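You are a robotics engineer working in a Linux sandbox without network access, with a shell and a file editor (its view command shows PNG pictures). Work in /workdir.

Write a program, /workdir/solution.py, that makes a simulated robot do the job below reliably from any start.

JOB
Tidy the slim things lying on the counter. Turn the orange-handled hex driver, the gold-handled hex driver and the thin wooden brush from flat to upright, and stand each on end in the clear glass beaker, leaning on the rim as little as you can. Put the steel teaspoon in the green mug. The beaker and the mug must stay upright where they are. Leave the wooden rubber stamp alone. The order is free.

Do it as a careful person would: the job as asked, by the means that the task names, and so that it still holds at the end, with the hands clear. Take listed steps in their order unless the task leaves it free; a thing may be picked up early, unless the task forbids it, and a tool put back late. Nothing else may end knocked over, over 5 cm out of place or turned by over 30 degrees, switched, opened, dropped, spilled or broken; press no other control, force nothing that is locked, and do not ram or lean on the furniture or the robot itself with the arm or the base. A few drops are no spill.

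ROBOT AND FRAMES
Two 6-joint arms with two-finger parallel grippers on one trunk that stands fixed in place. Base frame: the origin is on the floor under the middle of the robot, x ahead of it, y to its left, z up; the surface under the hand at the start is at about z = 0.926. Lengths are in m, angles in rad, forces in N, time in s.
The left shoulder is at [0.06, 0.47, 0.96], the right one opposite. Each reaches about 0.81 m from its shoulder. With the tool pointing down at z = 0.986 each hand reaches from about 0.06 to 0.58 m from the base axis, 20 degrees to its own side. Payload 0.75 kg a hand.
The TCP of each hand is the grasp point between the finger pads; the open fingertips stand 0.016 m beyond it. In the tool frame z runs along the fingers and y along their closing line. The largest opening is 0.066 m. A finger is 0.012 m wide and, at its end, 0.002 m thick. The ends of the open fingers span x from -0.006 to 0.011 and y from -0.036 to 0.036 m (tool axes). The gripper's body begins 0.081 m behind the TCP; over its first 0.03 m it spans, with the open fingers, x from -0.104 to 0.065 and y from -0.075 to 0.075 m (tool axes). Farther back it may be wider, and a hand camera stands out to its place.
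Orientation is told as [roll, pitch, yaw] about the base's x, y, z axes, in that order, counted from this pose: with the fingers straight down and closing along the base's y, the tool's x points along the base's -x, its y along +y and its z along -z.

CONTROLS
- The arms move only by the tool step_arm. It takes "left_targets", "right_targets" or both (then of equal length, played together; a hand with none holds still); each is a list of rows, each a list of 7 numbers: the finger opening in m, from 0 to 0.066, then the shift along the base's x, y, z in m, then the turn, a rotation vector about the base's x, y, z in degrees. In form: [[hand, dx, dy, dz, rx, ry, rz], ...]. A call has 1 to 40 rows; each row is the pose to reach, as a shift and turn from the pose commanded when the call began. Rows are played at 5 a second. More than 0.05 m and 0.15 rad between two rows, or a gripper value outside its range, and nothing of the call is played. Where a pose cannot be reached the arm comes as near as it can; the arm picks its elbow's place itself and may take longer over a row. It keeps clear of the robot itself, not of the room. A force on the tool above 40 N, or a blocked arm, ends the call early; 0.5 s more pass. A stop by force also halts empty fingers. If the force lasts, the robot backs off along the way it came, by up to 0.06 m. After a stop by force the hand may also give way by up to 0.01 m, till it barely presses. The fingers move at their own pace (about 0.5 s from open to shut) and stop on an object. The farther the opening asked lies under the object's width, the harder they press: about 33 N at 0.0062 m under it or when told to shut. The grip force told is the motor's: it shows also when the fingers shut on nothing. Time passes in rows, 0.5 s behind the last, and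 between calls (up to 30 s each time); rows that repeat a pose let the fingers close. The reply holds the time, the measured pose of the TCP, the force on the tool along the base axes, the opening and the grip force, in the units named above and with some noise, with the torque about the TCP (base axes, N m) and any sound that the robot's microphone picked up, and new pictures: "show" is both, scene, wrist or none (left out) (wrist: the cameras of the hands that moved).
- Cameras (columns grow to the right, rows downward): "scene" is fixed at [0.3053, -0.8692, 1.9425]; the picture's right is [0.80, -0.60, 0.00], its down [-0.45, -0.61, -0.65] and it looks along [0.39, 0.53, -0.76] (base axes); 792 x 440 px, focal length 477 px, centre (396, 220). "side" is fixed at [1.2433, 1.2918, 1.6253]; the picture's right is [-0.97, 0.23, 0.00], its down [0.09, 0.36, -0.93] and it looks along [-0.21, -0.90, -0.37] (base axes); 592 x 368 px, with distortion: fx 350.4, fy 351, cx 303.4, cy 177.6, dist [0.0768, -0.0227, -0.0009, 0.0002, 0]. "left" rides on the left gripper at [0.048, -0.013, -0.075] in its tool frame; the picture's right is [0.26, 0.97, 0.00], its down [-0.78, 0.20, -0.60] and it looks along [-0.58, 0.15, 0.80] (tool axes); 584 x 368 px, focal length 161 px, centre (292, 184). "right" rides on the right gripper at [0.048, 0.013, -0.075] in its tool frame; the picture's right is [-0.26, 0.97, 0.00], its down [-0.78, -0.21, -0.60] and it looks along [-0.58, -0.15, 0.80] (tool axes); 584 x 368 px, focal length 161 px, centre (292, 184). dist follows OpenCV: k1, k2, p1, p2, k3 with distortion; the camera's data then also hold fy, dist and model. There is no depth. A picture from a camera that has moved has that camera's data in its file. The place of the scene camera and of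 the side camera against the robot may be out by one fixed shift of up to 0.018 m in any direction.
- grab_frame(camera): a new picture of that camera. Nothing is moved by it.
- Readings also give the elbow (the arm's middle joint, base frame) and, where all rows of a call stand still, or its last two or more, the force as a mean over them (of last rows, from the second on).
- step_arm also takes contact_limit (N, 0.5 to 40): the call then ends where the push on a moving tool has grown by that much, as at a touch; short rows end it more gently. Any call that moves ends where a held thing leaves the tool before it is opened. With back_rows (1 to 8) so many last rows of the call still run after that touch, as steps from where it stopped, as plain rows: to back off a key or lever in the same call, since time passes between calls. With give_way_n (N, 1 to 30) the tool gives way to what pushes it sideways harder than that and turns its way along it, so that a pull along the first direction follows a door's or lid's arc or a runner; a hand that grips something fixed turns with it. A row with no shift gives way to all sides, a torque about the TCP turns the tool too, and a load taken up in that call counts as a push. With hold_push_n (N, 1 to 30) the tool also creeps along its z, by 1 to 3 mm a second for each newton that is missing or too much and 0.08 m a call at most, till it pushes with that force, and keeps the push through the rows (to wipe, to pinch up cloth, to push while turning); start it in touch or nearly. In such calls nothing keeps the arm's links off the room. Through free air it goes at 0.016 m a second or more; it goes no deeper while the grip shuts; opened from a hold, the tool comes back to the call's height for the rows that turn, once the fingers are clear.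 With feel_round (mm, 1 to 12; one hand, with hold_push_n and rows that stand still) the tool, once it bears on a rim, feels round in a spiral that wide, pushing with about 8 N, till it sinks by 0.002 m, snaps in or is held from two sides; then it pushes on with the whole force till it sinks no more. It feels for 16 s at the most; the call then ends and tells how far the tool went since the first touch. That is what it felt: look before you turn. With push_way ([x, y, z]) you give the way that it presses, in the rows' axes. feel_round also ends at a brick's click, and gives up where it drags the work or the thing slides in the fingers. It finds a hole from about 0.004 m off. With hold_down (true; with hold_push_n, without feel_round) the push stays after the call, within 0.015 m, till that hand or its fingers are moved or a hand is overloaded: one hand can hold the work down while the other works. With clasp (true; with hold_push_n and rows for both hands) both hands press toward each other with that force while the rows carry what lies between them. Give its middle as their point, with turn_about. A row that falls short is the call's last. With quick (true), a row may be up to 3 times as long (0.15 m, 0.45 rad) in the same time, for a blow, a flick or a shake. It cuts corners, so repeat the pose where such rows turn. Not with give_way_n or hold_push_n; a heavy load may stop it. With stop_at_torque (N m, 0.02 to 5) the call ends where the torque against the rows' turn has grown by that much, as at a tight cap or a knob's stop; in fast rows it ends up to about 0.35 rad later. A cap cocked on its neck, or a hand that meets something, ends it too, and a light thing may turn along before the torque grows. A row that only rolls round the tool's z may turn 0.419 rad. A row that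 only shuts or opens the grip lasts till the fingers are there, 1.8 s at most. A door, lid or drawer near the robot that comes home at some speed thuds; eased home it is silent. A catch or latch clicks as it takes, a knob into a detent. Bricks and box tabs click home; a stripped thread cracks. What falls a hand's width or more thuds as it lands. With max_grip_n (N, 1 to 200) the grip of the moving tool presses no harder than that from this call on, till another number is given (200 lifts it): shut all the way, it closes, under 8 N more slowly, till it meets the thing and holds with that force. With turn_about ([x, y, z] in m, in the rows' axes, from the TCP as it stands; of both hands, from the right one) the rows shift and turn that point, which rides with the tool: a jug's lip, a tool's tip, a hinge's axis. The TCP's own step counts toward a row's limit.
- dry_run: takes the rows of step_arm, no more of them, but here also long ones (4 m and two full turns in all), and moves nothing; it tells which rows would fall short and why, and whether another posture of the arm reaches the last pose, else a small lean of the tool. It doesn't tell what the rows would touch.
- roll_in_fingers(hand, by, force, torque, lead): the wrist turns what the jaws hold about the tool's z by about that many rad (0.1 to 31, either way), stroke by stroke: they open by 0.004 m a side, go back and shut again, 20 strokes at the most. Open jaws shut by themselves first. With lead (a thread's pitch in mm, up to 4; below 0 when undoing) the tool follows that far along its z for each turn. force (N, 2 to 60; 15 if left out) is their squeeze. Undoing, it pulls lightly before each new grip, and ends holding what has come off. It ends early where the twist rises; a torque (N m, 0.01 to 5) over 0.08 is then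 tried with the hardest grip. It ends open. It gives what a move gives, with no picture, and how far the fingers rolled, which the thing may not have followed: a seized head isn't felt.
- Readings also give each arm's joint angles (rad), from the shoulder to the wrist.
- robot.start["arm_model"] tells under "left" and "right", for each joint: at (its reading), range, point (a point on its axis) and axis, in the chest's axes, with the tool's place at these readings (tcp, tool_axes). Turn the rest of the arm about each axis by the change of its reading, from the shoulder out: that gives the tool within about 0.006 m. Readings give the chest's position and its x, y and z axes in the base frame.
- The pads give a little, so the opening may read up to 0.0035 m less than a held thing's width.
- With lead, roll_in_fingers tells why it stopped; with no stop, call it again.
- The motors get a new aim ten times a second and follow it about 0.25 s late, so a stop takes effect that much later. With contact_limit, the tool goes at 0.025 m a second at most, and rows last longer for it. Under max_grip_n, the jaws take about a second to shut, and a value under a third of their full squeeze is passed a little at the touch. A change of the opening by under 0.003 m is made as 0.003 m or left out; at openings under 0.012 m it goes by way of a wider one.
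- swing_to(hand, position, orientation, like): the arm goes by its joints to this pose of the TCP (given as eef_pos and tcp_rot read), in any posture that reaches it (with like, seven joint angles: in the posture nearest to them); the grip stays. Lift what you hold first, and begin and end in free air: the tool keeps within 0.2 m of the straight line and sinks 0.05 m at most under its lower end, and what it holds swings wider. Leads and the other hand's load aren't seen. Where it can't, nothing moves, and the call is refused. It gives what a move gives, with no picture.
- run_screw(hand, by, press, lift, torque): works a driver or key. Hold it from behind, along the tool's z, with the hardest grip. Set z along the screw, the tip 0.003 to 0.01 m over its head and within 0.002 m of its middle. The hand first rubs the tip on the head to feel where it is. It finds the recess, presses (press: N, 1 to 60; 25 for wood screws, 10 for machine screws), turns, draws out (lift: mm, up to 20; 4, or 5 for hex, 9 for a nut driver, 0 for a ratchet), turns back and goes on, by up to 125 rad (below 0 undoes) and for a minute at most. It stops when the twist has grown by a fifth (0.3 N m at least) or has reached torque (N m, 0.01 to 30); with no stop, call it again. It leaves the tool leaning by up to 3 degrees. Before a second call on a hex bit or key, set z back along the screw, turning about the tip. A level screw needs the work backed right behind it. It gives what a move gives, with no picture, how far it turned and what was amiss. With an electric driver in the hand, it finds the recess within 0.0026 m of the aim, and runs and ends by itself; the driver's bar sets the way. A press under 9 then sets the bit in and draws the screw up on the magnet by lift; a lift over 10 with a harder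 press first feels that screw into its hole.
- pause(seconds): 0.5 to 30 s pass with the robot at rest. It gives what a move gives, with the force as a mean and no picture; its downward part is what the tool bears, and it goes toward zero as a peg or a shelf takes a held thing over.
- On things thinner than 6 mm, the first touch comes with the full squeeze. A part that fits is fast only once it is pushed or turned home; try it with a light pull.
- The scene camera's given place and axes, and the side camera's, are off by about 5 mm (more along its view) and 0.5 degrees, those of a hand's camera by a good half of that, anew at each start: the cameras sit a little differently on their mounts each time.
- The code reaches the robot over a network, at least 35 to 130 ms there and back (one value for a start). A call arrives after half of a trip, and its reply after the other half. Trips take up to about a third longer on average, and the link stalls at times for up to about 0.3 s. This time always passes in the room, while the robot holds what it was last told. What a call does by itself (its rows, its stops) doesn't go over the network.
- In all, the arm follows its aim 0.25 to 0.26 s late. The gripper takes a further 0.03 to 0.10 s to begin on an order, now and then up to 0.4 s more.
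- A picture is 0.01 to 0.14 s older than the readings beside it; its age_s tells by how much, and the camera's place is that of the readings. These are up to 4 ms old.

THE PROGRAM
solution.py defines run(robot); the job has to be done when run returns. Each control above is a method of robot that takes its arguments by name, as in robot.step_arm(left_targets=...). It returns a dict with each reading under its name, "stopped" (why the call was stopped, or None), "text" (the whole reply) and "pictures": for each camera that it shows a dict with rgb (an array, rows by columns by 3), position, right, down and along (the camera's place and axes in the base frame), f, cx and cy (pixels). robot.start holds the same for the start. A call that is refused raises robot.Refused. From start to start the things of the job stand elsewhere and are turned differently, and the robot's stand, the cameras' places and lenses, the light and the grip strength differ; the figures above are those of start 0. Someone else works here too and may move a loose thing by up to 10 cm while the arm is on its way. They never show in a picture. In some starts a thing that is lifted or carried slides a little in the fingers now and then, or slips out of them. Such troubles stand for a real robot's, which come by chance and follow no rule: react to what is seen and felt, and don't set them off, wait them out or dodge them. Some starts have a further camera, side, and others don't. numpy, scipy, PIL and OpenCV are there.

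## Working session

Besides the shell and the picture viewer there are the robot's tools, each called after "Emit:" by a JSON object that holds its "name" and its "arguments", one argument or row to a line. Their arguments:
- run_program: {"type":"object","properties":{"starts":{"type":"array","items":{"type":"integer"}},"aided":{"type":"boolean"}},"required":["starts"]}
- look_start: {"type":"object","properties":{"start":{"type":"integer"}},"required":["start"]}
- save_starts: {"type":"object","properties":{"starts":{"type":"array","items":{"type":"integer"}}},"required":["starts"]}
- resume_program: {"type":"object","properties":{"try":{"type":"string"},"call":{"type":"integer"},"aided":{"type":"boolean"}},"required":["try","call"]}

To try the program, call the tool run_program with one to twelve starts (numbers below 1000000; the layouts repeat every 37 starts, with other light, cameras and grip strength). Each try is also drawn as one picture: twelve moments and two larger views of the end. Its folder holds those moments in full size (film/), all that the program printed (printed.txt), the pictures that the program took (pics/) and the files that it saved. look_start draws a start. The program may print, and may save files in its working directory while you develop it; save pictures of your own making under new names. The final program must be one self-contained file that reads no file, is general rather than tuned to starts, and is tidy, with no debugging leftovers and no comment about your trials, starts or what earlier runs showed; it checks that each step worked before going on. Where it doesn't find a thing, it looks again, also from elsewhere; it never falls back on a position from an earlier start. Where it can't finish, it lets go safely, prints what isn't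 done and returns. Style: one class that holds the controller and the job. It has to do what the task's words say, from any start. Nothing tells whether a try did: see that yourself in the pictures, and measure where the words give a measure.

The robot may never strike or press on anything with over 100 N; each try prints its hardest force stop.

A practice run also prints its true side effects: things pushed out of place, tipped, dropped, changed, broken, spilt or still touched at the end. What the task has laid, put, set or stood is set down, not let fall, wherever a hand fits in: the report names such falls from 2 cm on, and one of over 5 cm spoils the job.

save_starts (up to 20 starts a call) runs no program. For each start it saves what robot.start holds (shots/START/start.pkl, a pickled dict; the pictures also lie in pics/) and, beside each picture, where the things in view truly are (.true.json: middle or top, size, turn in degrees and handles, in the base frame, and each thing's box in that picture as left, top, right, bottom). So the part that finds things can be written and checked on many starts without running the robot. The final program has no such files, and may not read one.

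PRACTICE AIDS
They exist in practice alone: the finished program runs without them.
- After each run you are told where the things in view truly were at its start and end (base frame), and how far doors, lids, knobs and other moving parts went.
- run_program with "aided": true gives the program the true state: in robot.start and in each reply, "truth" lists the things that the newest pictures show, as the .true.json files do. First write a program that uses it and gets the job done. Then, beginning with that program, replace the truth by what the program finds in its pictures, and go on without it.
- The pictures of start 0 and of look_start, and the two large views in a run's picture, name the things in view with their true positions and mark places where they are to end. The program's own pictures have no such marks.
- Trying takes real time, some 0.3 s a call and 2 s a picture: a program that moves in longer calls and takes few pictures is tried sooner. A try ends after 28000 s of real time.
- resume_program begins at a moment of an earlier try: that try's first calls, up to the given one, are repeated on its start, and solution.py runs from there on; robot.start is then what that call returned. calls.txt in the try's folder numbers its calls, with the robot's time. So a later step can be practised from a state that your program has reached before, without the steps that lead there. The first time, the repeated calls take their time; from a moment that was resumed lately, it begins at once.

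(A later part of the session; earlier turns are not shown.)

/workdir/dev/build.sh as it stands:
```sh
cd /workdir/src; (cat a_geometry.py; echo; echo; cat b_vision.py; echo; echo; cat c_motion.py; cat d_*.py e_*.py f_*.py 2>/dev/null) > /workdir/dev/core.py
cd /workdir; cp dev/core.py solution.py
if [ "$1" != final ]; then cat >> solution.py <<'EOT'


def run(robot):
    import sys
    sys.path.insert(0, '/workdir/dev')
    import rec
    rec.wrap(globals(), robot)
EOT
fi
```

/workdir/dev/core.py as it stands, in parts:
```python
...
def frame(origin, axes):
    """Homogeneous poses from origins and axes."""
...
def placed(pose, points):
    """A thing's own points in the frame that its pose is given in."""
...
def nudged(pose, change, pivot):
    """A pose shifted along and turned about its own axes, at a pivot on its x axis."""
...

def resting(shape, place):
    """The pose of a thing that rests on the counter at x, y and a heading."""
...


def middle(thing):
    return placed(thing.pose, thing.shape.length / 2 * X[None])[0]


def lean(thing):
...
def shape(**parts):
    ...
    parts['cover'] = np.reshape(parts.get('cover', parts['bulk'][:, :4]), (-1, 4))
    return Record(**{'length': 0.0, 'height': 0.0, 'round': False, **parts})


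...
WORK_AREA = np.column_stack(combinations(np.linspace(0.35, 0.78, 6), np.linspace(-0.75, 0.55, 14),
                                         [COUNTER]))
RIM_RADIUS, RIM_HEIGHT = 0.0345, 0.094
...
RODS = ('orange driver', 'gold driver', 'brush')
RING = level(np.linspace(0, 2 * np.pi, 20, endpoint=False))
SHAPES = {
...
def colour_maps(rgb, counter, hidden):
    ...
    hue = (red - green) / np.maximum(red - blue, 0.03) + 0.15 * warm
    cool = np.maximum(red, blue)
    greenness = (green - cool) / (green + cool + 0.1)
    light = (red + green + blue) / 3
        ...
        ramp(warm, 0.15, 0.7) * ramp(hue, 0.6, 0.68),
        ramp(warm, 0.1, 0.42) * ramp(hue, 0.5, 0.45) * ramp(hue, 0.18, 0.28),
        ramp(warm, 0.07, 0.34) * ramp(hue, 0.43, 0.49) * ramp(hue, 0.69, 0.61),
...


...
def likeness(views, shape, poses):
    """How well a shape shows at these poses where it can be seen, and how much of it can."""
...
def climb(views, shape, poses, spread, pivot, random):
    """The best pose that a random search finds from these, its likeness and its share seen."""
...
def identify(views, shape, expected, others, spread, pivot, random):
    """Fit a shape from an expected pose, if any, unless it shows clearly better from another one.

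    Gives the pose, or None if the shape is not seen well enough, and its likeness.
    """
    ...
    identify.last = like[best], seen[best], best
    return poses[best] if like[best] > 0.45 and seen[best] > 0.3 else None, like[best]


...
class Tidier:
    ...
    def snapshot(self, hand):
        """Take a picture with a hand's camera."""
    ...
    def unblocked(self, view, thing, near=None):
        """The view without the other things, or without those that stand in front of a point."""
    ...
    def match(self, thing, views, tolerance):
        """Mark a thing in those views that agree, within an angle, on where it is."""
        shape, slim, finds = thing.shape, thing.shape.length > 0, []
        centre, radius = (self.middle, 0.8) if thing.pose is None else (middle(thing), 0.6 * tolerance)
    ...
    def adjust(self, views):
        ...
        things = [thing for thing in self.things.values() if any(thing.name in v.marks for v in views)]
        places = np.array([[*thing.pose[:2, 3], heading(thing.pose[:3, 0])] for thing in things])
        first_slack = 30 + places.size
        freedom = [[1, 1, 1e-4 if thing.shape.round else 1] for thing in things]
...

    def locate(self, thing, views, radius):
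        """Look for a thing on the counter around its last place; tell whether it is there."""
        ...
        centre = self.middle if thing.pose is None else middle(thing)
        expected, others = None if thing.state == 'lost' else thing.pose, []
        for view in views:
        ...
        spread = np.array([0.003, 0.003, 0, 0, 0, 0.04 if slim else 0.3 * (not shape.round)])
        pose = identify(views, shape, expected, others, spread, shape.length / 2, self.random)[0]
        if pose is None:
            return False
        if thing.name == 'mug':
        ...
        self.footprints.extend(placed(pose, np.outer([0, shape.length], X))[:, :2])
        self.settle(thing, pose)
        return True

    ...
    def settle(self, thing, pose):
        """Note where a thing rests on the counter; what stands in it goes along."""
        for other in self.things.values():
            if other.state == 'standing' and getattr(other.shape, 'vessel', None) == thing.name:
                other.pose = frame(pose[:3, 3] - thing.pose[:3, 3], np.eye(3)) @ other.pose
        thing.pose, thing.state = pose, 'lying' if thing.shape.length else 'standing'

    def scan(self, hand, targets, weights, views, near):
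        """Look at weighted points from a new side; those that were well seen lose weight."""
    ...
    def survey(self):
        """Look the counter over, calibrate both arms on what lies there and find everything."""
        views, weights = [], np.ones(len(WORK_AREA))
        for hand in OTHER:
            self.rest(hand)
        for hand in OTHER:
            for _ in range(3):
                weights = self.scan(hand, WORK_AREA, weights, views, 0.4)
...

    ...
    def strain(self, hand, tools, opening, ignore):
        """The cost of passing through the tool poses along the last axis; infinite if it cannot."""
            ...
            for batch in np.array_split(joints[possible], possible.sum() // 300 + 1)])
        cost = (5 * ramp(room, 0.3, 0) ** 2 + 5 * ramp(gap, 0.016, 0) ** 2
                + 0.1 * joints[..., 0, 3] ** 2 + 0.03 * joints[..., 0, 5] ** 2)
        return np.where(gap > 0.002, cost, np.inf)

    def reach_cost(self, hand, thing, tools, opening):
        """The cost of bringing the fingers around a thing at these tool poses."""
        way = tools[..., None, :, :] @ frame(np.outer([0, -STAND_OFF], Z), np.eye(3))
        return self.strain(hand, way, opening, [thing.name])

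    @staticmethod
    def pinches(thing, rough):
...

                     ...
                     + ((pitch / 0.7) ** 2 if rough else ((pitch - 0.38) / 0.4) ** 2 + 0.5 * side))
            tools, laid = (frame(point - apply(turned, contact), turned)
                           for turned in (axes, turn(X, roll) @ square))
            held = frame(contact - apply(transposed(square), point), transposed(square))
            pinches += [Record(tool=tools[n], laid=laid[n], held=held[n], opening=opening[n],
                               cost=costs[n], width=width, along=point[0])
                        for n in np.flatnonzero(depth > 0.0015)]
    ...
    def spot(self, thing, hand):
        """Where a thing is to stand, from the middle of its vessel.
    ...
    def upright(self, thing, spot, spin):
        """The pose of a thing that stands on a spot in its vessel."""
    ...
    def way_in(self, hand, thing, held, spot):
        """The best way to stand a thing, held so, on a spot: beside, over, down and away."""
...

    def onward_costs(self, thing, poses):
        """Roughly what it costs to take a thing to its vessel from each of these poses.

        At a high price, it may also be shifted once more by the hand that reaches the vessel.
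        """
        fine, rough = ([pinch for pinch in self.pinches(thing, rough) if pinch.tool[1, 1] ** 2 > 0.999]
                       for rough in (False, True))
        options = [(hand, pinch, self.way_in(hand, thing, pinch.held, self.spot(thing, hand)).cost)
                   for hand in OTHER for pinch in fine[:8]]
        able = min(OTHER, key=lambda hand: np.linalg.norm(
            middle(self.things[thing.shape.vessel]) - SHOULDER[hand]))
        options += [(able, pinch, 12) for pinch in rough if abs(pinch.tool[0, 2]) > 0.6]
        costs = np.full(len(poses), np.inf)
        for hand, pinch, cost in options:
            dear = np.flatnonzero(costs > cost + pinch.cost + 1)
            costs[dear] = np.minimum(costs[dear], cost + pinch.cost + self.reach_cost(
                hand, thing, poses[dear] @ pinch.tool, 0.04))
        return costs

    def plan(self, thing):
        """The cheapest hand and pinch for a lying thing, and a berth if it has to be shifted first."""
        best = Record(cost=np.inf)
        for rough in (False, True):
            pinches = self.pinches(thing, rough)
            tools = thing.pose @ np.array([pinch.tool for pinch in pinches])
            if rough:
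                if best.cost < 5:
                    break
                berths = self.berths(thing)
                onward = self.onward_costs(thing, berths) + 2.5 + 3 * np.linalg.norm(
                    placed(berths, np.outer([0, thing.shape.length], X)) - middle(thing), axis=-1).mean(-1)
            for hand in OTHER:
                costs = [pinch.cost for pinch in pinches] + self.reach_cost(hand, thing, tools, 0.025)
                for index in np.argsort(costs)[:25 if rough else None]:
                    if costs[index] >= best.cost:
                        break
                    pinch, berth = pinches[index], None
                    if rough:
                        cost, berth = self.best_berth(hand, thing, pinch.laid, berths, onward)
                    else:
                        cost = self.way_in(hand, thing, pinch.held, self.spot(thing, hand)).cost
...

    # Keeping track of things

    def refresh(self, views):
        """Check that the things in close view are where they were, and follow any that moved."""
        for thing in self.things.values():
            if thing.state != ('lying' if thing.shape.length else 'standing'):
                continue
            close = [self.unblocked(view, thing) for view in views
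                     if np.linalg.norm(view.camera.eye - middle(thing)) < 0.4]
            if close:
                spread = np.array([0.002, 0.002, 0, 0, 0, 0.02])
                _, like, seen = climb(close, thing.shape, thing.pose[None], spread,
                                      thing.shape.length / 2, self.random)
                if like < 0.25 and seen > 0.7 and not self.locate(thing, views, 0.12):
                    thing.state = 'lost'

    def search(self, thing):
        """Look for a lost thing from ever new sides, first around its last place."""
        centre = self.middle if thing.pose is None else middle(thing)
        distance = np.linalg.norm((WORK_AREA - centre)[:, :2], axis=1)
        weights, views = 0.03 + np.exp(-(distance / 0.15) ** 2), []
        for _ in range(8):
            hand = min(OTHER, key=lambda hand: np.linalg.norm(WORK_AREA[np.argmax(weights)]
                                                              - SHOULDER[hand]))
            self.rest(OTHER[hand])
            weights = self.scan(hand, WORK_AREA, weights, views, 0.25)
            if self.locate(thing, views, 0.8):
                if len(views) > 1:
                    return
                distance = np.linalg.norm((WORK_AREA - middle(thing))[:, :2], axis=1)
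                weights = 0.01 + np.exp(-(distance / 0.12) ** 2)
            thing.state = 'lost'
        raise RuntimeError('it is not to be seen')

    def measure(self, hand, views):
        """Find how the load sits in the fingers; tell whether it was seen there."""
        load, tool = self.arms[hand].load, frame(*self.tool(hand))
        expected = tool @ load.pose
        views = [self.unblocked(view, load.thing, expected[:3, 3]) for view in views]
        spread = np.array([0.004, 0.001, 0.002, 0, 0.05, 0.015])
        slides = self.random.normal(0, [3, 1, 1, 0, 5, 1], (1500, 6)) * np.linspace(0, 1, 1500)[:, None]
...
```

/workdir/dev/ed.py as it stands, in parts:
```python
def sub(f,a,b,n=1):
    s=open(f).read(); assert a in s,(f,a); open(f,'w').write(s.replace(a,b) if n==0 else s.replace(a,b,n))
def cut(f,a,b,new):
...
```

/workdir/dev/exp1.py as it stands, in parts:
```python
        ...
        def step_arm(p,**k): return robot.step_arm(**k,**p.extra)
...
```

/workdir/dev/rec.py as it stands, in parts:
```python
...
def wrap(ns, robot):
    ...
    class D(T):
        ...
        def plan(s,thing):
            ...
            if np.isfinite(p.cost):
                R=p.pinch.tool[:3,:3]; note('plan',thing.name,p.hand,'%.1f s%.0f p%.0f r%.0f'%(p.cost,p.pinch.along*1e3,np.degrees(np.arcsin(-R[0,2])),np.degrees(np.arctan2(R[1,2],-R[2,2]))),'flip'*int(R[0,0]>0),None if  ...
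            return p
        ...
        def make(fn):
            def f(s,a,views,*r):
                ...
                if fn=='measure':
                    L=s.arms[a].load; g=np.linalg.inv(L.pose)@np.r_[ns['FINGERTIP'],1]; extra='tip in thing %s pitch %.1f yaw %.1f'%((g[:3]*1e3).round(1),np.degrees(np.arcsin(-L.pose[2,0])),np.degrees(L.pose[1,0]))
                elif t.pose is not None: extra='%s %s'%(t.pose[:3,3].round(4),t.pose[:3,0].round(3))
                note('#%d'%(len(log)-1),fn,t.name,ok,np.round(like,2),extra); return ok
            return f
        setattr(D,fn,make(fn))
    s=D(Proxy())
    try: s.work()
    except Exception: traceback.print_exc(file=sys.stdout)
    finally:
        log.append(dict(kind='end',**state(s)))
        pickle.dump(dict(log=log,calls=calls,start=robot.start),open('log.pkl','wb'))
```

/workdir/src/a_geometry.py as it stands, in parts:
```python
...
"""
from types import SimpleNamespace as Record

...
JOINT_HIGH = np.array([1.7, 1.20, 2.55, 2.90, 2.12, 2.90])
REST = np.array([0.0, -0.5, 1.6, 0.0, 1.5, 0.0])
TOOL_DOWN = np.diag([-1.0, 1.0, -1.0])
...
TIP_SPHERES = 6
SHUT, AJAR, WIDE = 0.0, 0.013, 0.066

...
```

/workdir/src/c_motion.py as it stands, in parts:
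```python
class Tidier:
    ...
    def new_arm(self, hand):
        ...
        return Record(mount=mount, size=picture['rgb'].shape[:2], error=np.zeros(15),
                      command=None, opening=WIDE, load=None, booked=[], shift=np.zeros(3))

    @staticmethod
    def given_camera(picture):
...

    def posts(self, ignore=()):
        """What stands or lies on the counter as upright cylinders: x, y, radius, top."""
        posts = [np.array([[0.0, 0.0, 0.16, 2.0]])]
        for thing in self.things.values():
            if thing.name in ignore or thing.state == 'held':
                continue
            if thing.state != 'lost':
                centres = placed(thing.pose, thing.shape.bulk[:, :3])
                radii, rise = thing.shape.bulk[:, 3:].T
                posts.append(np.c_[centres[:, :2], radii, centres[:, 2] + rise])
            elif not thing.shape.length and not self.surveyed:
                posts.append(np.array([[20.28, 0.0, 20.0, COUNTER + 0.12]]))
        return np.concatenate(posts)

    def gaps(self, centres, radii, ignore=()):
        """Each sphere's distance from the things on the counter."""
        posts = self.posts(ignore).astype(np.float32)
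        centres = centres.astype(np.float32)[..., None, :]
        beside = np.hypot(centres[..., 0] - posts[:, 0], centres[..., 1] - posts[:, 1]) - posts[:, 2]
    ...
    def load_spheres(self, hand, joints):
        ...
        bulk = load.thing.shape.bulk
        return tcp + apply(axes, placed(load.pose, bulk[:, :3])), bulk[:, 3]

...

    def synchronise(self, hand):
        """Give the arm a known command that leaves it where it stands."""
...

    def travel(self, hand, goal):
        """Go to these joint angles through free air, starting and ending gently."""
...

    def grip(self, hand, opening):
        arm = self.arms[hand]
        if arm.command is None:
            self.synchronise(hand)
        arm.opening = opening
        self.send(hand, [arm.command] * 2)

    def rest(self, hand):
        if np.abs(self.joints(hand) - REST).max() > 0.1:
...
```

```bash
cd /workdir; PYTHONPATH=dev python - <<'E'
from ed import *
# colour: clipped highlights
sub(B,"    cool = np.maximum(red, blue)\n","    clipped = ramp(image[..., 0], 235, 250)\n    cool = np.maximum(red, blue)\n")
sub(B,"        ramp(warm, 0.1, 0.42) * ramp(hue, 0.5, 0.45) * ramp(hue, 0.18, 0.28),",
"        ramp(warm * (1 + 0.6 * clipped), 0.1, 0.42) * ramp(hue, 0.5, 0.45)\n        * np.maximum(ramp(hue, 0.18, 0.28), clipped),")
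sub(A,"from types import","from itertools import groupby\nfrom types import")
sub(A,"REST = np.array","STRETCHED_ELBOW = 0.88\nREST = np.array")
sub(A,"SHUT, AJAR, WIDE = 0.0, 0.013, 0.066","SHUT, AJAR, OPEN, WIDE = 0.0, 0.013, 0.026, 0.066")
sub(C,"command=None, opening=WIDE, load=None, booked=[], shift=np.zeros(3))","shift=np.zeros(3), command=None, opening=WIDE, load=None, booked=[], exit=None)")
cut(C,"    def posts(self","    def gaps(self",'''    def posts(self, ignore=()):
        """What stands or lies on the counter as upright cylinders: x, y, radius, top.

        A tall thing that is lost blocks the room around its last place, or the whole counter.
        """
        posts = [[[0.0, 0.0, 0.16, 2.0]]]
        for thing in self.things.values():
            if thing.state in ('lying', 'standing') and thing.name not in ignore:
                centres = placed(thing.pose, thing.shape.bulk[:, :3])
                radii, rise = thing.shape.bulk[:, 3:].T
                posts.append(np.c_[centres[:, :2], radii, centres[:, 2] + rise])
            elif thing.state == 'lost' and not thing.shape.length:
                known = self.surveyed and thing.pose is not None
                area = [*thing.pose[:2, 3], 0.14] if known else [20.28, 0.0, 20.0]
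                posts.append([[*area, COUNTER + 0.12]])
        return np.concatenate(posts)

''')
cut(C,"    def synchronise(self","    def travel(self",'''    def accept(self, hand, command, reply):
        """Note the reply to a command, which is only still known if it was carried out."""
        self.reply = reply
        self.arms[hand].command = None if reply['stopped'] else command
        if self.has_slipped(hand):
            raise RuntimeError('it has slipped out of the fingers')
        if reply['stopped']:
            raise RuntimeError(f"the {hand} arm {reply['stopped']}")

    def swing(self, hand, command):
        """Go to a joint command with swing_to."""
        tcp, axes = forward(hand, command)[:2]
        self.accept(hand, command, self.robot.swing_to(
            hand=hand, position=tcp.tolist(),
            orientation=Rotation.from_matrix(axes @ TOOL_DOWN).as_euler('xyz').tolist(),
            like=np.insert(command * JOINT_SIGN[hand], 2, 0).tolist()))

    def play(self, hand, commands):
        """Pass through joint commands as rows of step_arm, and dwell on the last."""
        arm, commands = self.arms[hand], np.r_[commands, commands[-1:]]
        for first in range(0, len(commands), 40):
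            chunk = commands[first:first + 40]
            tcp, axes = forward(hand, np.r_[[arm.command], chunk])[:2]
            rows = np.c_[np.full(len(chunk), arm.opening), tcp[1:] - tcp[0],
                         np.degrees(rotation_vector(axes[1:] @ axes[0].T))]
            self.accept(hand, chunk[-1], self.robot.step_arm(**{hand + '_targets': rows.tolist()}))

    def command(self, hand):
        """The arm's joint command; if it is not known, it gets one that leaves it where it is."""
        if self.arms[hand].command is None:
            self.swing(hand, self.joints(hand) - np.mean(friction_lag(self.joints(hand)), axis=0))
        return self.arms[hand].command

    def send(self, hand, commands):
        """Carry out joint commands.

        While a stretched elbow bends, its friction reads as a force that would stop step_arm.
        """
        elbow = np.r_[self.command(hand)[2], commands[:, 2]]
        tight = (elbow[:-1] < STRETCHED_ELBOW) & (np.diff(elbow) > 0)
        for is_tight, rows in groupby(range(len(commands)), lambda row: tight[row]):
            part = commands[list(rows)]
            if is_tight:
                steps = np.linalg.norm(np.diff(forward(hand, part)[0], axis=0), axis=1)
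                stretch = np.r_[0, np.cumsum(steps)] // 0.02
                for command in part[np.r_[np.diff(stretch) > 0, True]]:
                    self.swing(hand, command)
            else:
                self.play(hand, part)

    def follow(self, hand, path):
        """Pass through these joint angles, one a row, leading each joint by its friction."""
        commands, previous = [self.command(hand)], self.joints(hand)
        lag = previous - commands[0]
        for joints in path:
            rising, falling = friction_lag(joints)
            if len(path) == 1:
                rising, falling = np.minimum(rising, lag), np.maximum(falling, lag)
            step = joints - previous
            lag = np.where(step > 5e-4, rising, np.where(step < -5e-4, falling, lag))
            previous = np.where(np.abs(step) > 5e-4, joints, previous)
            tcp, axes = forward(hand, np.array([commands[-1], joints - lag]))[:2]
            rows = int(max(np.linalg.norm(tcp[1] - tcp[0]) / 0.046,
                           np.linalg.norm(rotation_vector(axes[1] @ axes[0].T)) / 0.138)) + 1
            commands.extend(np.linspace(commands[-1], joints - lag, rows + 1)[1:])
        self.send(hand, np.array(commands[1:]))

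''')
cut(C,"    def grip(self","    def rest(self",'''    def grip(self, hand, opening):
        self.arms[hand].opening = opening
        self.play(hand, self.command(hand)[None])

''')
sub(D,'''        places = np.array([[*thing.pose[:2, 3], heading(thing.pose[:3, 0])] for thing in things])
''','''        if not things:
            raise RuntimeError('nothing is to be seen on the counter')
        places = np.array([[*thing.pose[:2, 3], heading(thing.pose[:3, 0])] for thing in things])
''')
cut(D,"    def locate(self","        shape, slim",'''    def locate(self, thing, views, radius, rival=0):
        """Look for a thing on the counter around its last place; its likeness if it is there."""
''')
sub(D,"expected, others = None if thing.state == 'lost' else thing.pose, []","expected, others = thing.pose if thing.state == at_rest(shape) else None, []")
sub(D,'''        pose = identify(views, shape, expected, others, spread, shape.length / 2, self.random)[0]
        if pose is None:
            return False''','''        pose, like = identify(views, shape, expected, others, spread, shape.length / 2, self.random)
        if like <= rival:
            return 0''')
sub(D,"        self.settle(thing, pose)\n        return True","        self.settle(thing, pose)\n        return like")
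sub(D,"thing.pose, thing.state = pose, 'lying' if thing.shape.length else 'standing'","thing.pose, thing.state = pose, at_rest(thing.shape)")
sub(B,"def middle(thing):","def at_rest(shape):\n    return 'lying' if shape.length else 'standing'\n\n\ndef middle(thing):")
sub(B,"Gives the pose, or None if the shape is not seen well enough, and its likeness.","Gives the pose and its likeness, which is 0 if the shape is not seen well enough.")
sub(B,"return poses[best] if like[best] > 0.45 and seen[best] > 0.3 else None, like[best]","return poses[best], like[best] if like[best] > 0.45 and seen[best] > 0.3 else 0")
sub(D,"        for hand in OTHER:\n            self.rest(hand)\n        for hand in OTHER:\n            for _ in range(3)","        for hand in OTHER:\n            self.rest(hand)\n        for hand in OTHER:\n            for _ in range(3)")
# planning
sub(E,'''        cost = (5 * ramp(room, 0.3, 0) ** 2 + 5 * ramp(gap, 0.016, 0) ** 2
''','''        cost = (5 * ramp(room, 0.3, 0) ** 2 + 5 * ramp(gap, 0.016, 0) ** 2
                + 0.7 * ramp(joints[..., 2].min(axis=-1), STRETCHED_ELBOW + 0.1, 0.7)
''')
cut(E,"    def reach_cost(self","    @staticmethod",'''    def reach_cost(self, hand, thing, tools, opening):
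        """The cost of bringing the fingers around a thing at these tool poses, and of lifting it."""
        way = np.stack([tools, drawn_back(tools, STAND_OFF), lifted(tools)], axis=-3)
        return self.strain(hand, way, opening, [thing.name])

''')
sub(B,"def resting(shape",'''def drawn_back(tool, distance):
    return tool @ frame(-distance * Z, np.eye(3))


def lifted(tool):
    """Where a tool goes to take what it has pinched off the counter."""
    return frame(0.025 * Z, np.eye(3)) @ drawn_back(tool, 0.02)


def resting(shape''')
sub(E,'''            tools, laid = (frame(point - apply(turned, contact), turned)
                           for turned in (axes, turn(X, roll) @ square))
            held = frame(contact - apply(transposed(square), point), transposed(square))
            pinches += [Record(tool=tools[n], laid=laid[n], held=held[n], opening=opening[n],
''','''            tools = frame(point - apply(axes, contact), axes)
            held = frame(contact - apply(transposed(square), point), transposed(square))
            pinches += [Record(tool=tools[n], held=held[n], roll=roll[n], opening=opening[n],
''')
cut(E,"    def onward_costs(self",None,'''    def onward_costs(self, thing, poses):
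        """Roughly what it costs to bring a thing to each of these poses and on to its vessel.

        At a high price, it may also be shifted once more by the hand that reaches the vessel.
        """
        fine, rough = ([pinch for pinch in self.pinches(thing, rough) if pinch.tool[1, 1] ** 2 > 0.999]
                       for rough in (False, True))
        options = [(hand, pinch, self.way_in(hand, thing, pinch.held, self.spot(thing, hand)).cost)
                   for hand in OTHER for pinch in fine[:8]]
        able = min(OTHER, key=lambda hand: np.linalg.norm(
            middle(self.things[thing.shape.vessel]) - SHOULDER[hand]))
        options += [(able, pinch, 12) for pinch in rough if abs(pinch.tool[0, 2]) > 0.6]
        costs = np.full(len(poses), np.inf)
        for hand, pinch, cost in options:
            dear = np.flatnonzero(costs > cost + pinch.cost + 1)
            costs[dear] = np.minimum(costs[dear], cost + pinch.cost + self.reach_cost(
                hand, thing, poses[dear] @ pinch.tool, 0.04))
        ends = placed(poses, np.outer([0, thing.shape.length], X))
        return costs + 2.5 + 3 * np.linalg.norm(ends - middle(thing), axis=-1).mean(axis=-1)

    def laying(self, hand, thing, pinch, berths):
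        """The tool poses that lay a pinched thing on these berths, and their costs."""
        tools = berths @ frame(np.zeros(3), turn(X, pinch.roll)) @ np.linalg.inv(pinch.held)
        return tools, self.reach_cost(hand, thing, tools, pinch.width + LET_GO)

    def plan(self, thing):
        """The cheapest hand and pinch for a lying thing, and whether it has to be shifted first."""
        best = Record(cost=np.inf)
        for rough in (False, True):
            pinches = self.pinches(thing, rough)
            tools = thing.pose @ np.array([pinch.tool for pinch in pinches])
            if rough:
                if best.cost < 5:
                    break
                berths = self.berths(thing)
                onward = self.onward_costs(thing, berths)
            for hand in OTHER:
                costs = [pinch.cost for pinch in pinches] + self.reach_cost(hand, thing, tools, OPEN)
                for index in np.argsort(costs)[:25 if rough else None]:
                    if costs[index] >= best.cost:
                        break
                    pinch = pinches[index]
                    cost = pinch.cost + self.reach_cost(hand, thing, tools[[index]],
                                                        max(pinch.opening, OPEN))[0]
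                    if rough:
                        cost += np.min(onward + self.laying(hand, thing, pinch, berths)[1],
                                       initial=np.inf)
                    else:
                        cost += self.way_in(hand, thing, pinch.held, self.spot(thing, hand)).cost
                    if cost < best.cost:
                        best = Record(cost=cost, hand=hand, pinch=pinch, shift_first=rough)
        return best
''')
open(F,'w').write('''
    # Keeping track of things

    def refresh(self, views):
        """Check that the things in close view are where they were, and follow any that moved."""
        for thing in self.things.values():
            if thing.state != at_rest(thing.shape):
                continue
            close = [self.unblocked(view, thing) for view in views
                     if np.linalg.norm(view.camera.eye - middle(thing)) < 0.4]
            if close:
                spread = np.array([0.002, 0.002, 0, 0, 0, 0.02])
                _, like, seen = climb(close, thing.shape, thing.pose[None], spread,
                                      thing.shape.length / 2, self.random)
                if like < 0.25 and seen > 0.7 and not self.locate(thing, views, 0.12):
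                    thing.state = 'lost'

    def confirm(self, hand, thing):
        """Look at a lying thing that a hand is about to pinch, and check that it is still there."""
        expected, views = thing.pose, [self.snapshot(hand)]
        if not self.locate(thing, views, 0.12):
            thing.state = 'lost'
            raise RuntimeError('it is not where it was')
        ends = np.outer([0, thing.shape.length], X)
        if np.linalg.norm(placed(thing.pose, ends) - placed(expected, ends), axis=1).max() > 0.02:
            raise RuntimeError('it has been moved')
        return views

    def search(self, thing):
        """Look for a lost thing from ever new sides, first around its last place.

        It has to show in two views, on the counter or in its vessel; otherwise it is missing.
        """
        def around(centre, radius):
            return 0.02 + np.exp(-dot(*[(WORK_AREA - centre)[:, :2]] * 2) / radius ** 2)

        weights, views = around(self.middle if thing.pose is None else middle(thing), 0.15), []
        vessel, sighted = self.things.get(thing.shape.vessel), False
        for _ in range(9):
            aim = WORK_AREA[np.argmax(weights)]
            hand = min(OTHER, key=lambda hand: np.linalg.norm(aim - SHOULDER[hand]))
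            self.rest(OTHER[hand])
            weights = self.scan(hand, WORK_AREA, weights, views, 0.25)
            like = self.inspect(thing, views) if vessel and vessel.state == 'standing' else 0
            like = self.locate(thing, views, 0.8, like) or like
            if like and sighted:
                return
            if like:
                weights = around(middle(thing), 0.1)
            thing.state, sighted = 'lost', bool(like)
        thing.state = 'missing'

    def measure(self, hand, views):
        """Find how the load sits in the fingers; its likeness if it is seen there."""
        load, tool = self.arms[hand].load, frame(*self.tool(hand))
        expected = tool @ load.held
        views = [self.unblocked(view, load.thing, expected[:3, 3]) for view in views]
        spread = np.array([0.004, 0.001, 0.002, 0, 0.05, 0.015])
        slides = self.random.normal(0, [3, 1, 1, 0, 5, 1], (1500, 6)) * np.linspace(0, 1, 1500)[:, None]
        pose, like = identify(views, load.thing.shape, expected,
                              nudged(expected, slides * spread, load.along), spread, load.along,
                              self.random)
        if like:
            load.thing.pose, load.held = pose, np.linalg.inv(tool) @ pose
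        return like

    def inspect(self, thing, views):
        """Find how a thing stands in its vessel; its likeness if it is seen there."""
        shape, vessel = thing.shape, self.things[thing.shape.vessel]
        count = 4000
        feet, tops = (radius * np.sqrt(self.random.random((count, 1)))
                      * level(self.random.uniform(0, 2 * np.pi, count)) for radius in (0.025, 0.033))
        axis = unit(tops - feet + (RIM_HEIGHT - vessel.shape.floor) * Z)
        poses = self.upright(thing, feet, self.random.uniform(0, 2 * np.pi, count))
        poses[:, :3, :3] = turn(unit(np.cross(Z, axis)), np.arccos(axis[:, 2])) @ poses[:, :3, :3]
        views = [self.unblocked(view, thing, middle(vessel)) for view in views]
        spread = np.array([0.0005, 0.002, 0.002, 0, 0.03, 0.03])
        pose, like = identify(views, shape, thing.pose if thing.state == 'standing' else None, poses,
                              spread, shape.length / 3, self.random)
        if like:
            thing.pose, thing.state = pose, 'standing'
        return like

    # Handling things

    def move_tool(self, hand, tool, **manner):
        self.glide(hand, tool[:3, 3], tool[:3, :3], **manner)

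    def approach(self, hand, tool):
        """Travel to a tool pose, which is the way out again of the close work that follows."""
        self.travel(hand, self.solve(hand, tool[:3, 3], tool[:3, :3]))
        self.arms[hand].exit = tool

    def withdraw(self, hand):
        """Leave close work for free air; empty fingers open a little first."""
        arm = self.arms[hand]
        if arm.exit is not None:
            if not arm.load and arm.opening == SHUT:
                self.grip(hand, max(self.width(hand) + LET_GO, AJAR))
            self.move_tool(hand, arm.exit, step=0.006)
            arm.exit = None

    def pick(self, hand, thing, pinch):
        """Pinch a lying thing, looking again on the way down, and lift it."""
        arm = self.arms[hand]
        self.grip(hand, max(pinch.opening, OPEN))
        self.approach(hand, drawn_back(thing.pose @ pinch.tool, STAND_OFF))
        self.refresh(self.confirm(hand, thing))
        self.move_tool(hand, drawn_back(thing.pose @ pinch.tool, 0.02), settle=True)
        self.confirm(hand, thing)
        tool = thing.pose @ pinch.tool
        self.grip(hand, pinch.opening)
        self.move_tool(hand, drawn_back(tool, 0.004), settle=True)
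        self.glide(hand, tool[:3, 3] - 0.003 * Z, tool[:3, :3], step=0.003, settle=True)
        self.grip(hand, SHUT)
        if not pinch.width / 3 < self.width(hand) < pinch.width + 0.004:
            raise RuntimeError('the fingers missed it')
        arm.load = Record(thing=thing, origin=thing.pose, held=pinch.held, roll=pinch.roll,
                          along=pinch.along, width=self.width(hand))
        thing.state, arm.exit = 'held', lifted(tool)
        self.withdraw(hand)

    def let_go(self, hand, state):
        """Open the fingers a little and draw them back."""
        arm, tool = self.arms[hand], frame(*self.tool(hand))
        arm.load.thing.pose, arm.load.thing.state = tool @ arm.load.held, state
        arm.load, arm.exit = None, drawn_back(tool, STAND_OFF)
        self.withdraw(hand)

    def lay(self, hand):
        """Lay the load on the counter where it can best be taken on, or else where it was."""
        load = self.arms[hand].load
        thing, berths = load.thing, np.r_[self.berths(load.thing), [load.origin]]
        tools, costs = self.laying(hand, thing, load, berths)
        if self.things[thing.shape.vessel].state == 'standing':
            costs += np.minimum(self.onward_costs(thing, berths), 50)
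        best = np.argmin(costs) if costs.min() < np.inf else -1
        self.approach(hand, lifted(tools[best]))
        self.refresh([self.snapshot(hand)])
        bulk = thing.shape.bulk
        if self.gaps(placed(berths[best], bulk[:, :3]), bulk[:, 3]).min() < 0.005 < costs.min() < np.inf:
            raise RuntimeError('its place is taken')
        self.move_tool(hand, drawn_back(tools[best], 0.01), settle=True)
        self.move_tool(hand, tools[best], step=0.003, settle=True)
        self.let_go(hand, 'lying')
        thing.pose = berths[best]
        self.confirm(hand, thing)

    def watch(self, hand, vessel, poses, across):
        """Aim a hand's camera at a vessel and at a slim thing in these poses, the last one in it."""
        centre = vessel.pose[:3, 3]
        rods = placed(poses[::-1], np.outer([0.005, 0.04, 0.08, 0.15], X)).reshape(-1, 3)
        targets = np.r_[centre + RIM_HEIGHT * Z + RIM_RADIUS * RING[::5], rods]

        def merit(joints, rays, seen):
            sight = rays[:, :4].mean(axis=1)
            distance, sight = np.linalg.norm(sight, axis=-1), unit(sight)
            return (seen.mean(axis=1) ** 3 * np.minimum(1, 0.22 / distance) * ramp(distance, 0.12, 0.2)
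                    * (0.5 + np.abs(sight @ across)) * ramp(-sight[:, 2], 0.25, 0.6))

        self.travel(hand, self.viewpoint(hand, targets, merit, [vessel.name], 25, 7))

    def look_in(self, hand, vessel):
        """See the vessel and the load with both hands' cameras."""
        views = [self.snapshot(OTHER[hand]), self.snapshot(hand)]
        if not self.locate(vessel, views, 0.12):
            vessel.state = 'lost'
            raise RuntimeError(f'the {vessel.name} is not where it was')
        if not self.measure(hand, views):
            raise RuntimeError('it is not to be seen in the fingers')

    def insert(self, hand):
        """Turn the load upright beside its vessel, take it in and let it stand."""
        arm, load = self.arms[hand], self.arms[hand].load
        thing, vessel = load.thing, self.things[load.thing.shape.vessel]
        for attempt in range(4):
            way = self.way_in(hand, thing, load.held, self.spot(thing, hand))
            if way.cost == np.inf or attempt == 3:
                raise RuntimeError(f'no way into the {vessel.name}')
            joints = self.solve(hand, way.tools[:, :3, 3], way.tools[:, :3, :3])
            offset = way.tools[0, :3, 3] - self.tool(hand)[0]
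            if attempt and np.abs(joints[0] - self.joints(hand)).max() < 0.4 and offset @ offset < 0.001:
                break
            self.travel(hand, joints[0])
            arm.booked = list(joints[[1, 3, 2]])
            self.watch(OTHER[hand], vessel, way.tools[:3] @ load.held, way.tools[2, :3, 1])
            arm.booked = []
            self.look_in(hand, vessel)
        self.set_down(hand, way, [RIM_HEIGHT + OVER_RIM - vessel.shape.floor, 0.05, 0.009])

    def set_down(self, hand, way, heights):
        """Line the load up over its spot at each height, by sight, then stand it there and let go."""
        arm, load = self.arms[hand], self.arms[hand].load
        thing, vessel = load.thing, self.things[load.thing.shape.vessel]
        heights, stage = [*heights, -0.001], 0
        for look in range(16):
            tool = self.upright(thing, way.spot + heights[stage] * Z, way.spin) @ np.linalg.inv(load.held)
            if self.clearance(hand, self.solve(hand, tool[:3, 3], tool[:3, :3]), load.width) < -0.001:
                raise RuntimeError('it has slid too far in the fingers')
            self.move_tool(hand, tool, step=0.006, settle=True)
            if stage == 0:
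                arm.exit = tool
            self.look_in(hand, vessel)
            miss = thing.pose[:3, 3] - self.upright(thing, way.spot, way.spin)[:3, 3]
            slack = (1 + 0.05 * look) * (1 if thing.name in RODS else 2.5)
            off = max(np.linalg.norm(miss[:2]) / 0.0025, lean(thing) / 0.03) / slack
            if heights[stage] > 0:
                stage += off < 1
            elif off > 1.4:
                stage -= 1
            elif miss[2] < 0.0015 * slack:
                break
        else:
            raise RuntimeError('it does not come to stand')
        self.let_go(hand, 'standing')
        views = [self.snapshot(OTHER[hand]), self.snapshot(hand)]
        for other in self.things.values():
            if other.state == 'standing' and other.shape.vessel == vessel.name:
                if not self.inspect(other, views):
                    other.state = 'lost'

    # The job

    def recover(self):
        """Get both hands free and in free air, and learn where everything is."""
        for hand, arm in self.arms.items():
            arm.booked = []
            if self.has_slipped(hand):
                thing = arm.load.thing
                thing.pose, thing.state = frame(*self.tool(hand)) @ arm.load.held, 'lost'
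                arm.load = None
            self.withdraw(hand)
            if arm.load:
                self.rest(OTHER[hand])
                self.lay(hand)
        if not self.surveyed:
            self.survey()
        for thing in sorted(self.things.values(), key=lambda thing: thing.shape.length):
            if thing.state == 'lost':
                self.search(thing)

    def advance(self, thing):
        """Take a thing one step further: shift it or put it in its vessel. False if it cannot."""
        if thing.state != 'lying' or self.things[thing.shape.vessel].state != 'standing':
            return False
        plan = self.plan(thing)
        if plan.cost == np.inf:
            return False
        self.rest(OTHER[plan.hand])
        self.grip(OTHER[plan.hand], WIDE)
        self.pick(plan.hand, thing, plan.pinch)
        if plan.shift_first:
            self.lay(plan.hand)
        else:
            self.insert(plan.hand)
        return True

    def persist(self, label, step, *arguments):
        """Repeat a step while it has more to do, recovering from setbacks on the way."""
        for _ in range(8):
            try:
                self.recover()
                if not step(*arguments):
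                    return
            except (RuntimeError, self.robot.Refused) as setback:
                print(f'{label}: {setback}')

    def finish(self):
        for hand in OTHER:
            self.rest(hand)

    def work(self):
        """Do the job, going round again for what is left, and say what could not be done."""
        for _ in range(2):
            for thing in self.things.values():
                if thing.state == 'missing':
                    thing.state = 'lost'
            for name in ORDER:
                self.persist(name, self.advance, self.things[name])
        self.persist('at the end', self.finish)
        for name in ORDER:
            thing = self.things[name]
            if thing.state != 'standing':
                print(f'Not done: the {name} is {thing.state}, not in the {thing.shape.vessel}.')


def run(robot):
    Tidier(robot).work()
''')
sub(B,"'height': 0.0, 'round': False,","'height': 0.0, 'round': False, 'vessel': None,")
sub(D,"getattr(other.shape, 'vessel', None) == thing.name","other.shape.vessel == thing.name")
sub(B,"RING = level","ORDER = ('spoon', *RODS)\nRING = level")
sub(C,"placed(load.pose, bulk","placed(load.held, bulk")
E
grep -n "load\.pose\|\.laid\|best_berth\|synchronise" src/*.py; cat dev/t8.py; cat dev/off.py | head -60
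```

```text
from off import *
import mock
np.set_printoptions(suppress=True,linewidth=200)
def world(n):
    m=mock.Mock(n); s=Tidier(m); T=truths(m.start['truth']); s.surveyed=True
    for k,p in T.items():
        name={'d0':'orange driver','d1':'gold driver'}.get(k,k)
        if name in s.things:
            t=s.things[name]; t.pose=resting(t.shape,p); t.state='lying' if t.shape.length else 'standing'
            s.footprints.extend(placed(t.pose,np.outer([0,t.shape.length],X))[:,:2])
    return s
def show(p):
    if not np.isfinite(p.cost): return 'NONE'
    R=p.pinch.tool[:3,:3]
    return '%s %.1f s%.0f p%.0f r%.0f%s'%(p.hand[0],p.cost,p.pinch.along*1e3,np.degrees(np.arcsin(-R[0,2])),np.degrees(np.arctan2(R[1,2],-R[2,2])),('' if R[0,0]<0 else ' flip')+('' if p.berth is None else ' k%.0f >%s'%(np.degrees(np.arcsin(R[0,1])),np.r_[p.berth[:2,3],heading(p.berth[:3,0])].round(2))))
if __name__=='__main__':
  for n in map(int,sys.argv[1:]) if len(sys.argv)>1 else range(37):
    s=world(n); o=[]; t0=time.time()
    for name in (*RODS,'spoon'):
        t=s.things[name]
        if t.pose is None: o.append('?'); continue
        p=s.plan(t); o.append(show(p))
        for _ in range(3):
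          if np.isfinite(p.cost) and p.berth is not None: t.pose=p.berth; p=s.plan(t); o[-1]+=' then '+show(p); flag=1
        hand=p.hand if np.isfinite(p.cost) else 'right'
        t.pose=s.upright(t,s.spot(t,hand),0.); t.state='standing'
    print(n,' | '.join(x if len(x)>26 or x=='NONE' else x[:5] for x in o),'%.0fs'%(time.time()-t0),flush=True)
import sys,pickle,glob,time; sys.path.insert(0,'/workdir/dev')
from core import *
class Fake:
    def __init__(s,D): s.start=D['start']; s.cur=None
    def grab_frame(s,camera): return dict(pictures={camera:s.cur['pic']})
def load(f):
    D=pickle.load(open(f,'rb')); r=Fake(D); s=Tidier(r); V=[]
    for l in D['log']:
        r.cur=l; s.reply=l['reply']; v=s.snapshot(l['hand']); v.rgb=l['pic']['rgb']; v.tag=l['tag']; v.width=s.width(l['hand']); V.append(v)
    return s,V,truths(D['truth'])
def truths(T):
    out={}
    for t in T:
        C=np.array(t['centre']); y=np.radians(t['yaw']); n=t['name']
        if n=='hex driver': out['d%d'%sum(k[0]=='d' for k in out)]=np.r_[(C-0.0825*level(y+np.pi/2))[:2],y+np.pi/2]
        if n=='lacquer brush': out['brush']=np.r_[(C-0.0795*level(y))[:2],y]
        if n=='teaspoon': out['spoon']=np.r_[(C+0.07*level(y))[:2],y+np.pi]
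        if n=='lab beaker': out['beaker']=np.r_[(C+0.002*level(y))[:2],y]
        if n=='mug': out['mug']=np.r_[(C-0.019*level(y))[:2],y]
        if 'stamp' in n: out['stamp']=np.r_[C[:2],y]
    return out
def err(name,pose,T):
    p=np.r_[pose[:2,3],heading(pose[:3,0])]; ks=[k for k in T if k==name or ('driver' in name and k[0]=='d')]
    if not ks: return np.full(3,np.nan)
    e=min((p-T[k] for k in ks),key=lambda e:np.hypot(*e[:2])); e[2]=(e[2]+np.pi)%(2*np.pi)-np.pi
    if name=='beaker': e[2]=0
    if name=='stamp': e[2]=(e[2]+np.pi/2)%np.pi-np.pi/2
    return e*[1000,1000,57.3]
def draw(v,items,marks=(),scale=2):
    im=cv2.resize((255*(v.rgb[...,::-1]/255.)**0.75).astype(np.uint8),None,fx=scale,fy=scale,interpolation=cv2.INTER_CUBIC)
    P=lambda u:tuple(np.int32((u+0.5)*scale*16))
    for name,pose,txt in items:
        sh=SHAPES[name]; pts=np.r_[sh.bars[:,:3],sh.spots[sh.spots[:,4]>0,:3],sh.ends[:,:3]]; u,d=project(v.camera,placed(pose,pts))
        for p in u[d>0.02]: cv2.circle(im,P(p),20,(255,0,0),-1,cv2.LINE_AA,4)
        if d[0]>0.02 and txt: cv2.putText(im,txt,tuple(np.int32(np.clip(u[0]*scale,0,2000))+[5,12]),0,0.45,(0,255,255),1)
    for m in marks:
        for r in m:
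            t=np.array([-r[6],r[5]])*1.5; cv2.line(im,P(r[3:5]-t),P(r[3:5]+t),(0,255,0),1,cv2.LINE_AA,4)
    return im
def sheet(ims,out,cols=3):
    while len(ims)%cols: ims.append(np.zeros_like(ims[0]))
    cv2.imwrite(out,np.vstack([np.hstack(ims[i:i+cols]) for i in range(0,len(ims),cols)]))
```

```bash
cd /workdir; PYTHONPATH=dev python - <<'E'
from ed import *
sub(F,'''        self.approach(hand, lifted(tools[best]))
        self.refresh([self.snapshot(hand)])
        bulk = thing.shape.bulk
        if self.gaps(placed(berths[best], bulk[:, :3]), bulk[:, 3]).min() < 0.005 < costs.min() < np.inf:
            raise RuntimeError('its place is taken')
''','''        bulk = placed(berths[best], thing.shape.bulk[:, :3]), thing.shape.bulk[:, 3]
        needed = min(self.gaps(*bulk).min() - 0.003, 0.008)
        self.approach(hand, lifted(tools[best]))
        self.refresh([self.snapshot(hand)])
        if self.gaps(*bulk).min() < needed:
            raise RuntimeError('its place is taken')
''')
R='/workdir/dev/rec.py'
sub(R,"None if p.berth is None else p.berth[:2,3].round(2))","'shift'*p.shift_first)")
sub(R,"np.linalg.inv(L.pose)","np.linalg.inv(L.held)")
sub(R,"np.degrees(np.arcsin(-L.pose[2,0])),np.degrees(L.pose[1,0]))","np.degrees(np.arcsin(-L.held[2,0])),np.degrees(L.held[1,0]))\n                    V=s.things[t.shape.vessel]; extra+=' foot %s lean %s'%(((t.pose[:3,3]-V.pose[:3,3])*1e3).round(1),np.degrees(t.pose[:2,0]).round(1))")
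sub(R,"elif t.pose is not None:","elif fn=='inspect' and ok: extra='foot %s lean %s'%(((t.pose[:3,3]-s.things[t.shape.vessel].pose[:3,3])*1e3).round(1),np.degrees(t.pose[:2,0]).round(1))\n                elif t.pose is not None:")
sub(R,"note('#%d'%(len(log)-1),fn,t.name,ok,","note('#%d'%(len(log)-1),fn,t.name,bool(ok),")
sub(R,"    s=D(Proxy())\n","    ns['print']=lambda *a:(note('PRINT',*a),print(len(calls),str(' '.join(a))[:150]))\n    s=D(Proxy())\n")
sub(R,"except Exception: traceback.print_exc(file=sys.stdout)","except Exception as e: traceback.print_exc(file=out); print('CRASH',repr(e),traceback.extract_tb(e.__traceback__)[-1][1:3])")
sub(R,"        log.append(dict(kind='end',**state(s)))\n","        log.append(dict(kind='end',**state(s))); out.flush()\n        print('leans',[(t.name[:3],t.state[:5],round(float(np.degrees(ns['lean'](t))),1)) for t in s.things.values() if t.shape.length and t.pose is not None])\n")
T='/workdir/dev/t8.py'
cut(T,"def show(p)",None,'''def show(p):
    if not np.isfinite(p.cost): return 'NONE'
    R=p.pinch.tool[:3,:3]
    return '%s %.1f s%.0f p%.0f r%.0f%s'%(p.hand[0],p.cost,p.pinch.along*1e3,np.degrees(np.arcsin(-R[0,2])),np.degrees(np.arctan2(R[1,2],-R[2,2])),('' if R[0,0]<0 else ' flip')+(' k%.0f'%np.degrees(np.arcsin(R[0,1])))*p.shift_first)
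if __name__=='__main__':
  for n in map(int,sys.argv[1:]) if len(sys.argv)>1 else range(37):
    s=world(n); o=[]; t0=time.time()
    for name in ORDER:
        t=s.things[name]
        if t.pose is None: o.append('?'); continue
        p=s.plan(t); o.append(show(p))
        for _ in range(3):
          if np.isfinite(p.cost) and p.shift_first:
            b=s.berths(t); c=s.laying(p.hand,t,p.pinch,b)[1]+s.onward_costs(t,b); t.pose=b[np.argmin(c)]; p=s.plan(t); o[-1]+=' then '+show(p)[:5]
        hand=p.hand if np.isfinite(p.cost) else 'right'
        t.pose=s.upright(t,s.spot(t,hand),0.); t.state='standing'
        if name=='spoon':
            d=level(s.random.uniform(0,7)); t.pose[:3,3]-=0.015*d; t.pose[:3,:3]=turn(np.cross(Z,d),0.52)@t.pose[:3,:3]
    print(n,' | '.join(x if 'then' in x or x=='NONE' else x[:5] for x in o),'%.0fs'%(time.time()-t0),flush=True)
''')
E
sh dev/build.sh; (cd dev; OMP_NUM_THREADS=1 python t8.py > t8.out 2>&1 &) ; sleep 20; cat dev/t8.out
```

```text
0 NONE | NONE | NONE | NONE 2s
1 NONE | NONE | NONE | NONE 2s
2 NONE | NONE | NONE | NONE 3s
3 NONE | NONE | NONE | NONE 3s
4 NONE | NONE | NONE | NONE 2s
5 NONE | NONE | NONE | NONE 2s
6 NONE | NONE | NONE | NONE 2s
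7 NONE | NONE | NONE | NONE 2s
```

Emit:
{"name": "run_program", "arguments": {
  "starts": [0,6],
  "aided": true
}}

```text
start 0: the program ran to its end; ended at 1975 s after 1275 calls; force stops 0; side effects: none; picture: runs/018_start0/film.png
truly, at the start (base frame, m): hex driver middle [0.569, 0.173, 0.934], turned 116.0 degrees; lab beaker middle [0.531, 0.065, 0.973], turned 107.0 degrees; phone stand middle [1.922, -0.459, 0.936], turned 171.0 degrees; hex driver middle [0.559, 0.346, 0.934], turned 87.0 degrees; lacquer brush middle [0.488, -0.171, 0.931], turned -165.0 degrees; teaspoon middle [0.476, -0.318, 0.933], turned -44.0 degrees; mug middle [0.447, -0.069, 0.973], turned 177.0 degrees
truly, at the end (base frame, m): hex driver middle [0.54, 0.055, 1.012], turned -156.0 degrees; lab beaker middle [0.525, 0.054, 0.973], turned 109.0 degrees; phone stand middle [1.922, -0.459, 0.936], turned 171.0 degrees; hex driver middle [0.52, 0.071, 1.012], turned -154.0 degrees; lacquer brush middle [0.515, 0.041, 1.01], turned -171.0 degrees; teaspoon middle [0.469, -0.193, 0.933], turned 112.0 degrees; mug middle [0.447, -0.069, 0.973], turned 177.0 degrees
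79 spoon: it is not to be seen in the fingers
116 spoon: it is not to be seen in the fingers
153 spoon: it is not to be seen in the fingers
200 spoon: it is not to be seen in the fingers
237 spoon: it is not to be seen in the fingers
274 spoon: it is not to be seen in the fingers
312 spoon: it is not to be seen in the fingers
349 spoon: it is not to be seen in the fingers
393 orange driver: the beaker is not where it was
560 brush: the beaker is not where it was
673 brush: it does not come to stand
782 brush: it does not come to stand
897 brush: it does not come to stand
1036 spoon: it is not to be seen in the fingers
1062 spoon: it has slipped out of the fingers
1095 spoon: it is not to be seen in the fingers
1134 spoon: it is not to be seen in the fingers
1173 spoon: it is not to be seen in the fingers
1188 spoon: it has been moved
1223 spoon: it is not to be seen in the fingers
1262 spoon: it is not to be seen in the fingers
1275 Not done: the spoon is lying, not in the mug.
leans [('ora', 'stand', 20.3), ('gol', 'stand', 0.5), ('bru', 'stand', 0.4), ('spo', 'lying', 90.0)]

start 6: the program ran to its end; ended at 476 s after 295 calls; force stops 0; side effects: none; picture: runs/018_start6/film.png
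truly, at the start (base frame, m): hex driver middle [0.58, 0.165, 0.934], turned 138.0 degrees; lab beaker middle [0.549, -0.005, 0.973], turned -99.0 degrees; phone stand middle [1.846, -0.341, 0.936], turned 135.0 degrees; hex driver middle [0.562, 0.324, 0.934], turned -148.0 degrees; lacquer brush middle [0.538, -0.176, 0.931], turned -169.0 degrees; teaspoon middle [0.584, -0.33, 0.933], turned -152.0 degrees; mug middle [0.673, -0.09, 0.973], turned -7.0 degrees
truly, at the end (base frame, m): hex driver middle [0.568, -0.012, 1.012], turned -112.0 degrees; lab beaker middle [0.549, -0.005, 0.973], turned -99.0 degrees; phone stand middle [1.846, -0.341, 0.936], turned 135.0 degrees; hex driver middle [0.547, 0.01, 1.012], turned -176.0 degrees; lacquer brush middle [0.538, -0.176, 0.931], turned -169.0 degrees; teaspoon middle [0.468, -0.32, 0.933], turned 157.0 degrees; mug middle [0.673, -0.09, 0.973], turned -7.0 degrees
truly, parts that move: counter cabinet first top drawer slides from 0 (shut) to 380 (open) mm: 0 at the start, 0 to 0 on the way, 0 at the end
85 spoon: it has been moved
122 orange driver: the beaker is not where it was
160 orange driver: it has slipped out of the fingers
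295 Not done: the spoon is lying, not in the mug.
295 Not done: the brush is lying, not in the beaker.
leans [('ora', 'stand', 1.8), ('gol', 'stand', 1.5), ('bru', 'lying', 90.0), ('spo', 'lying', 90.0)]
```

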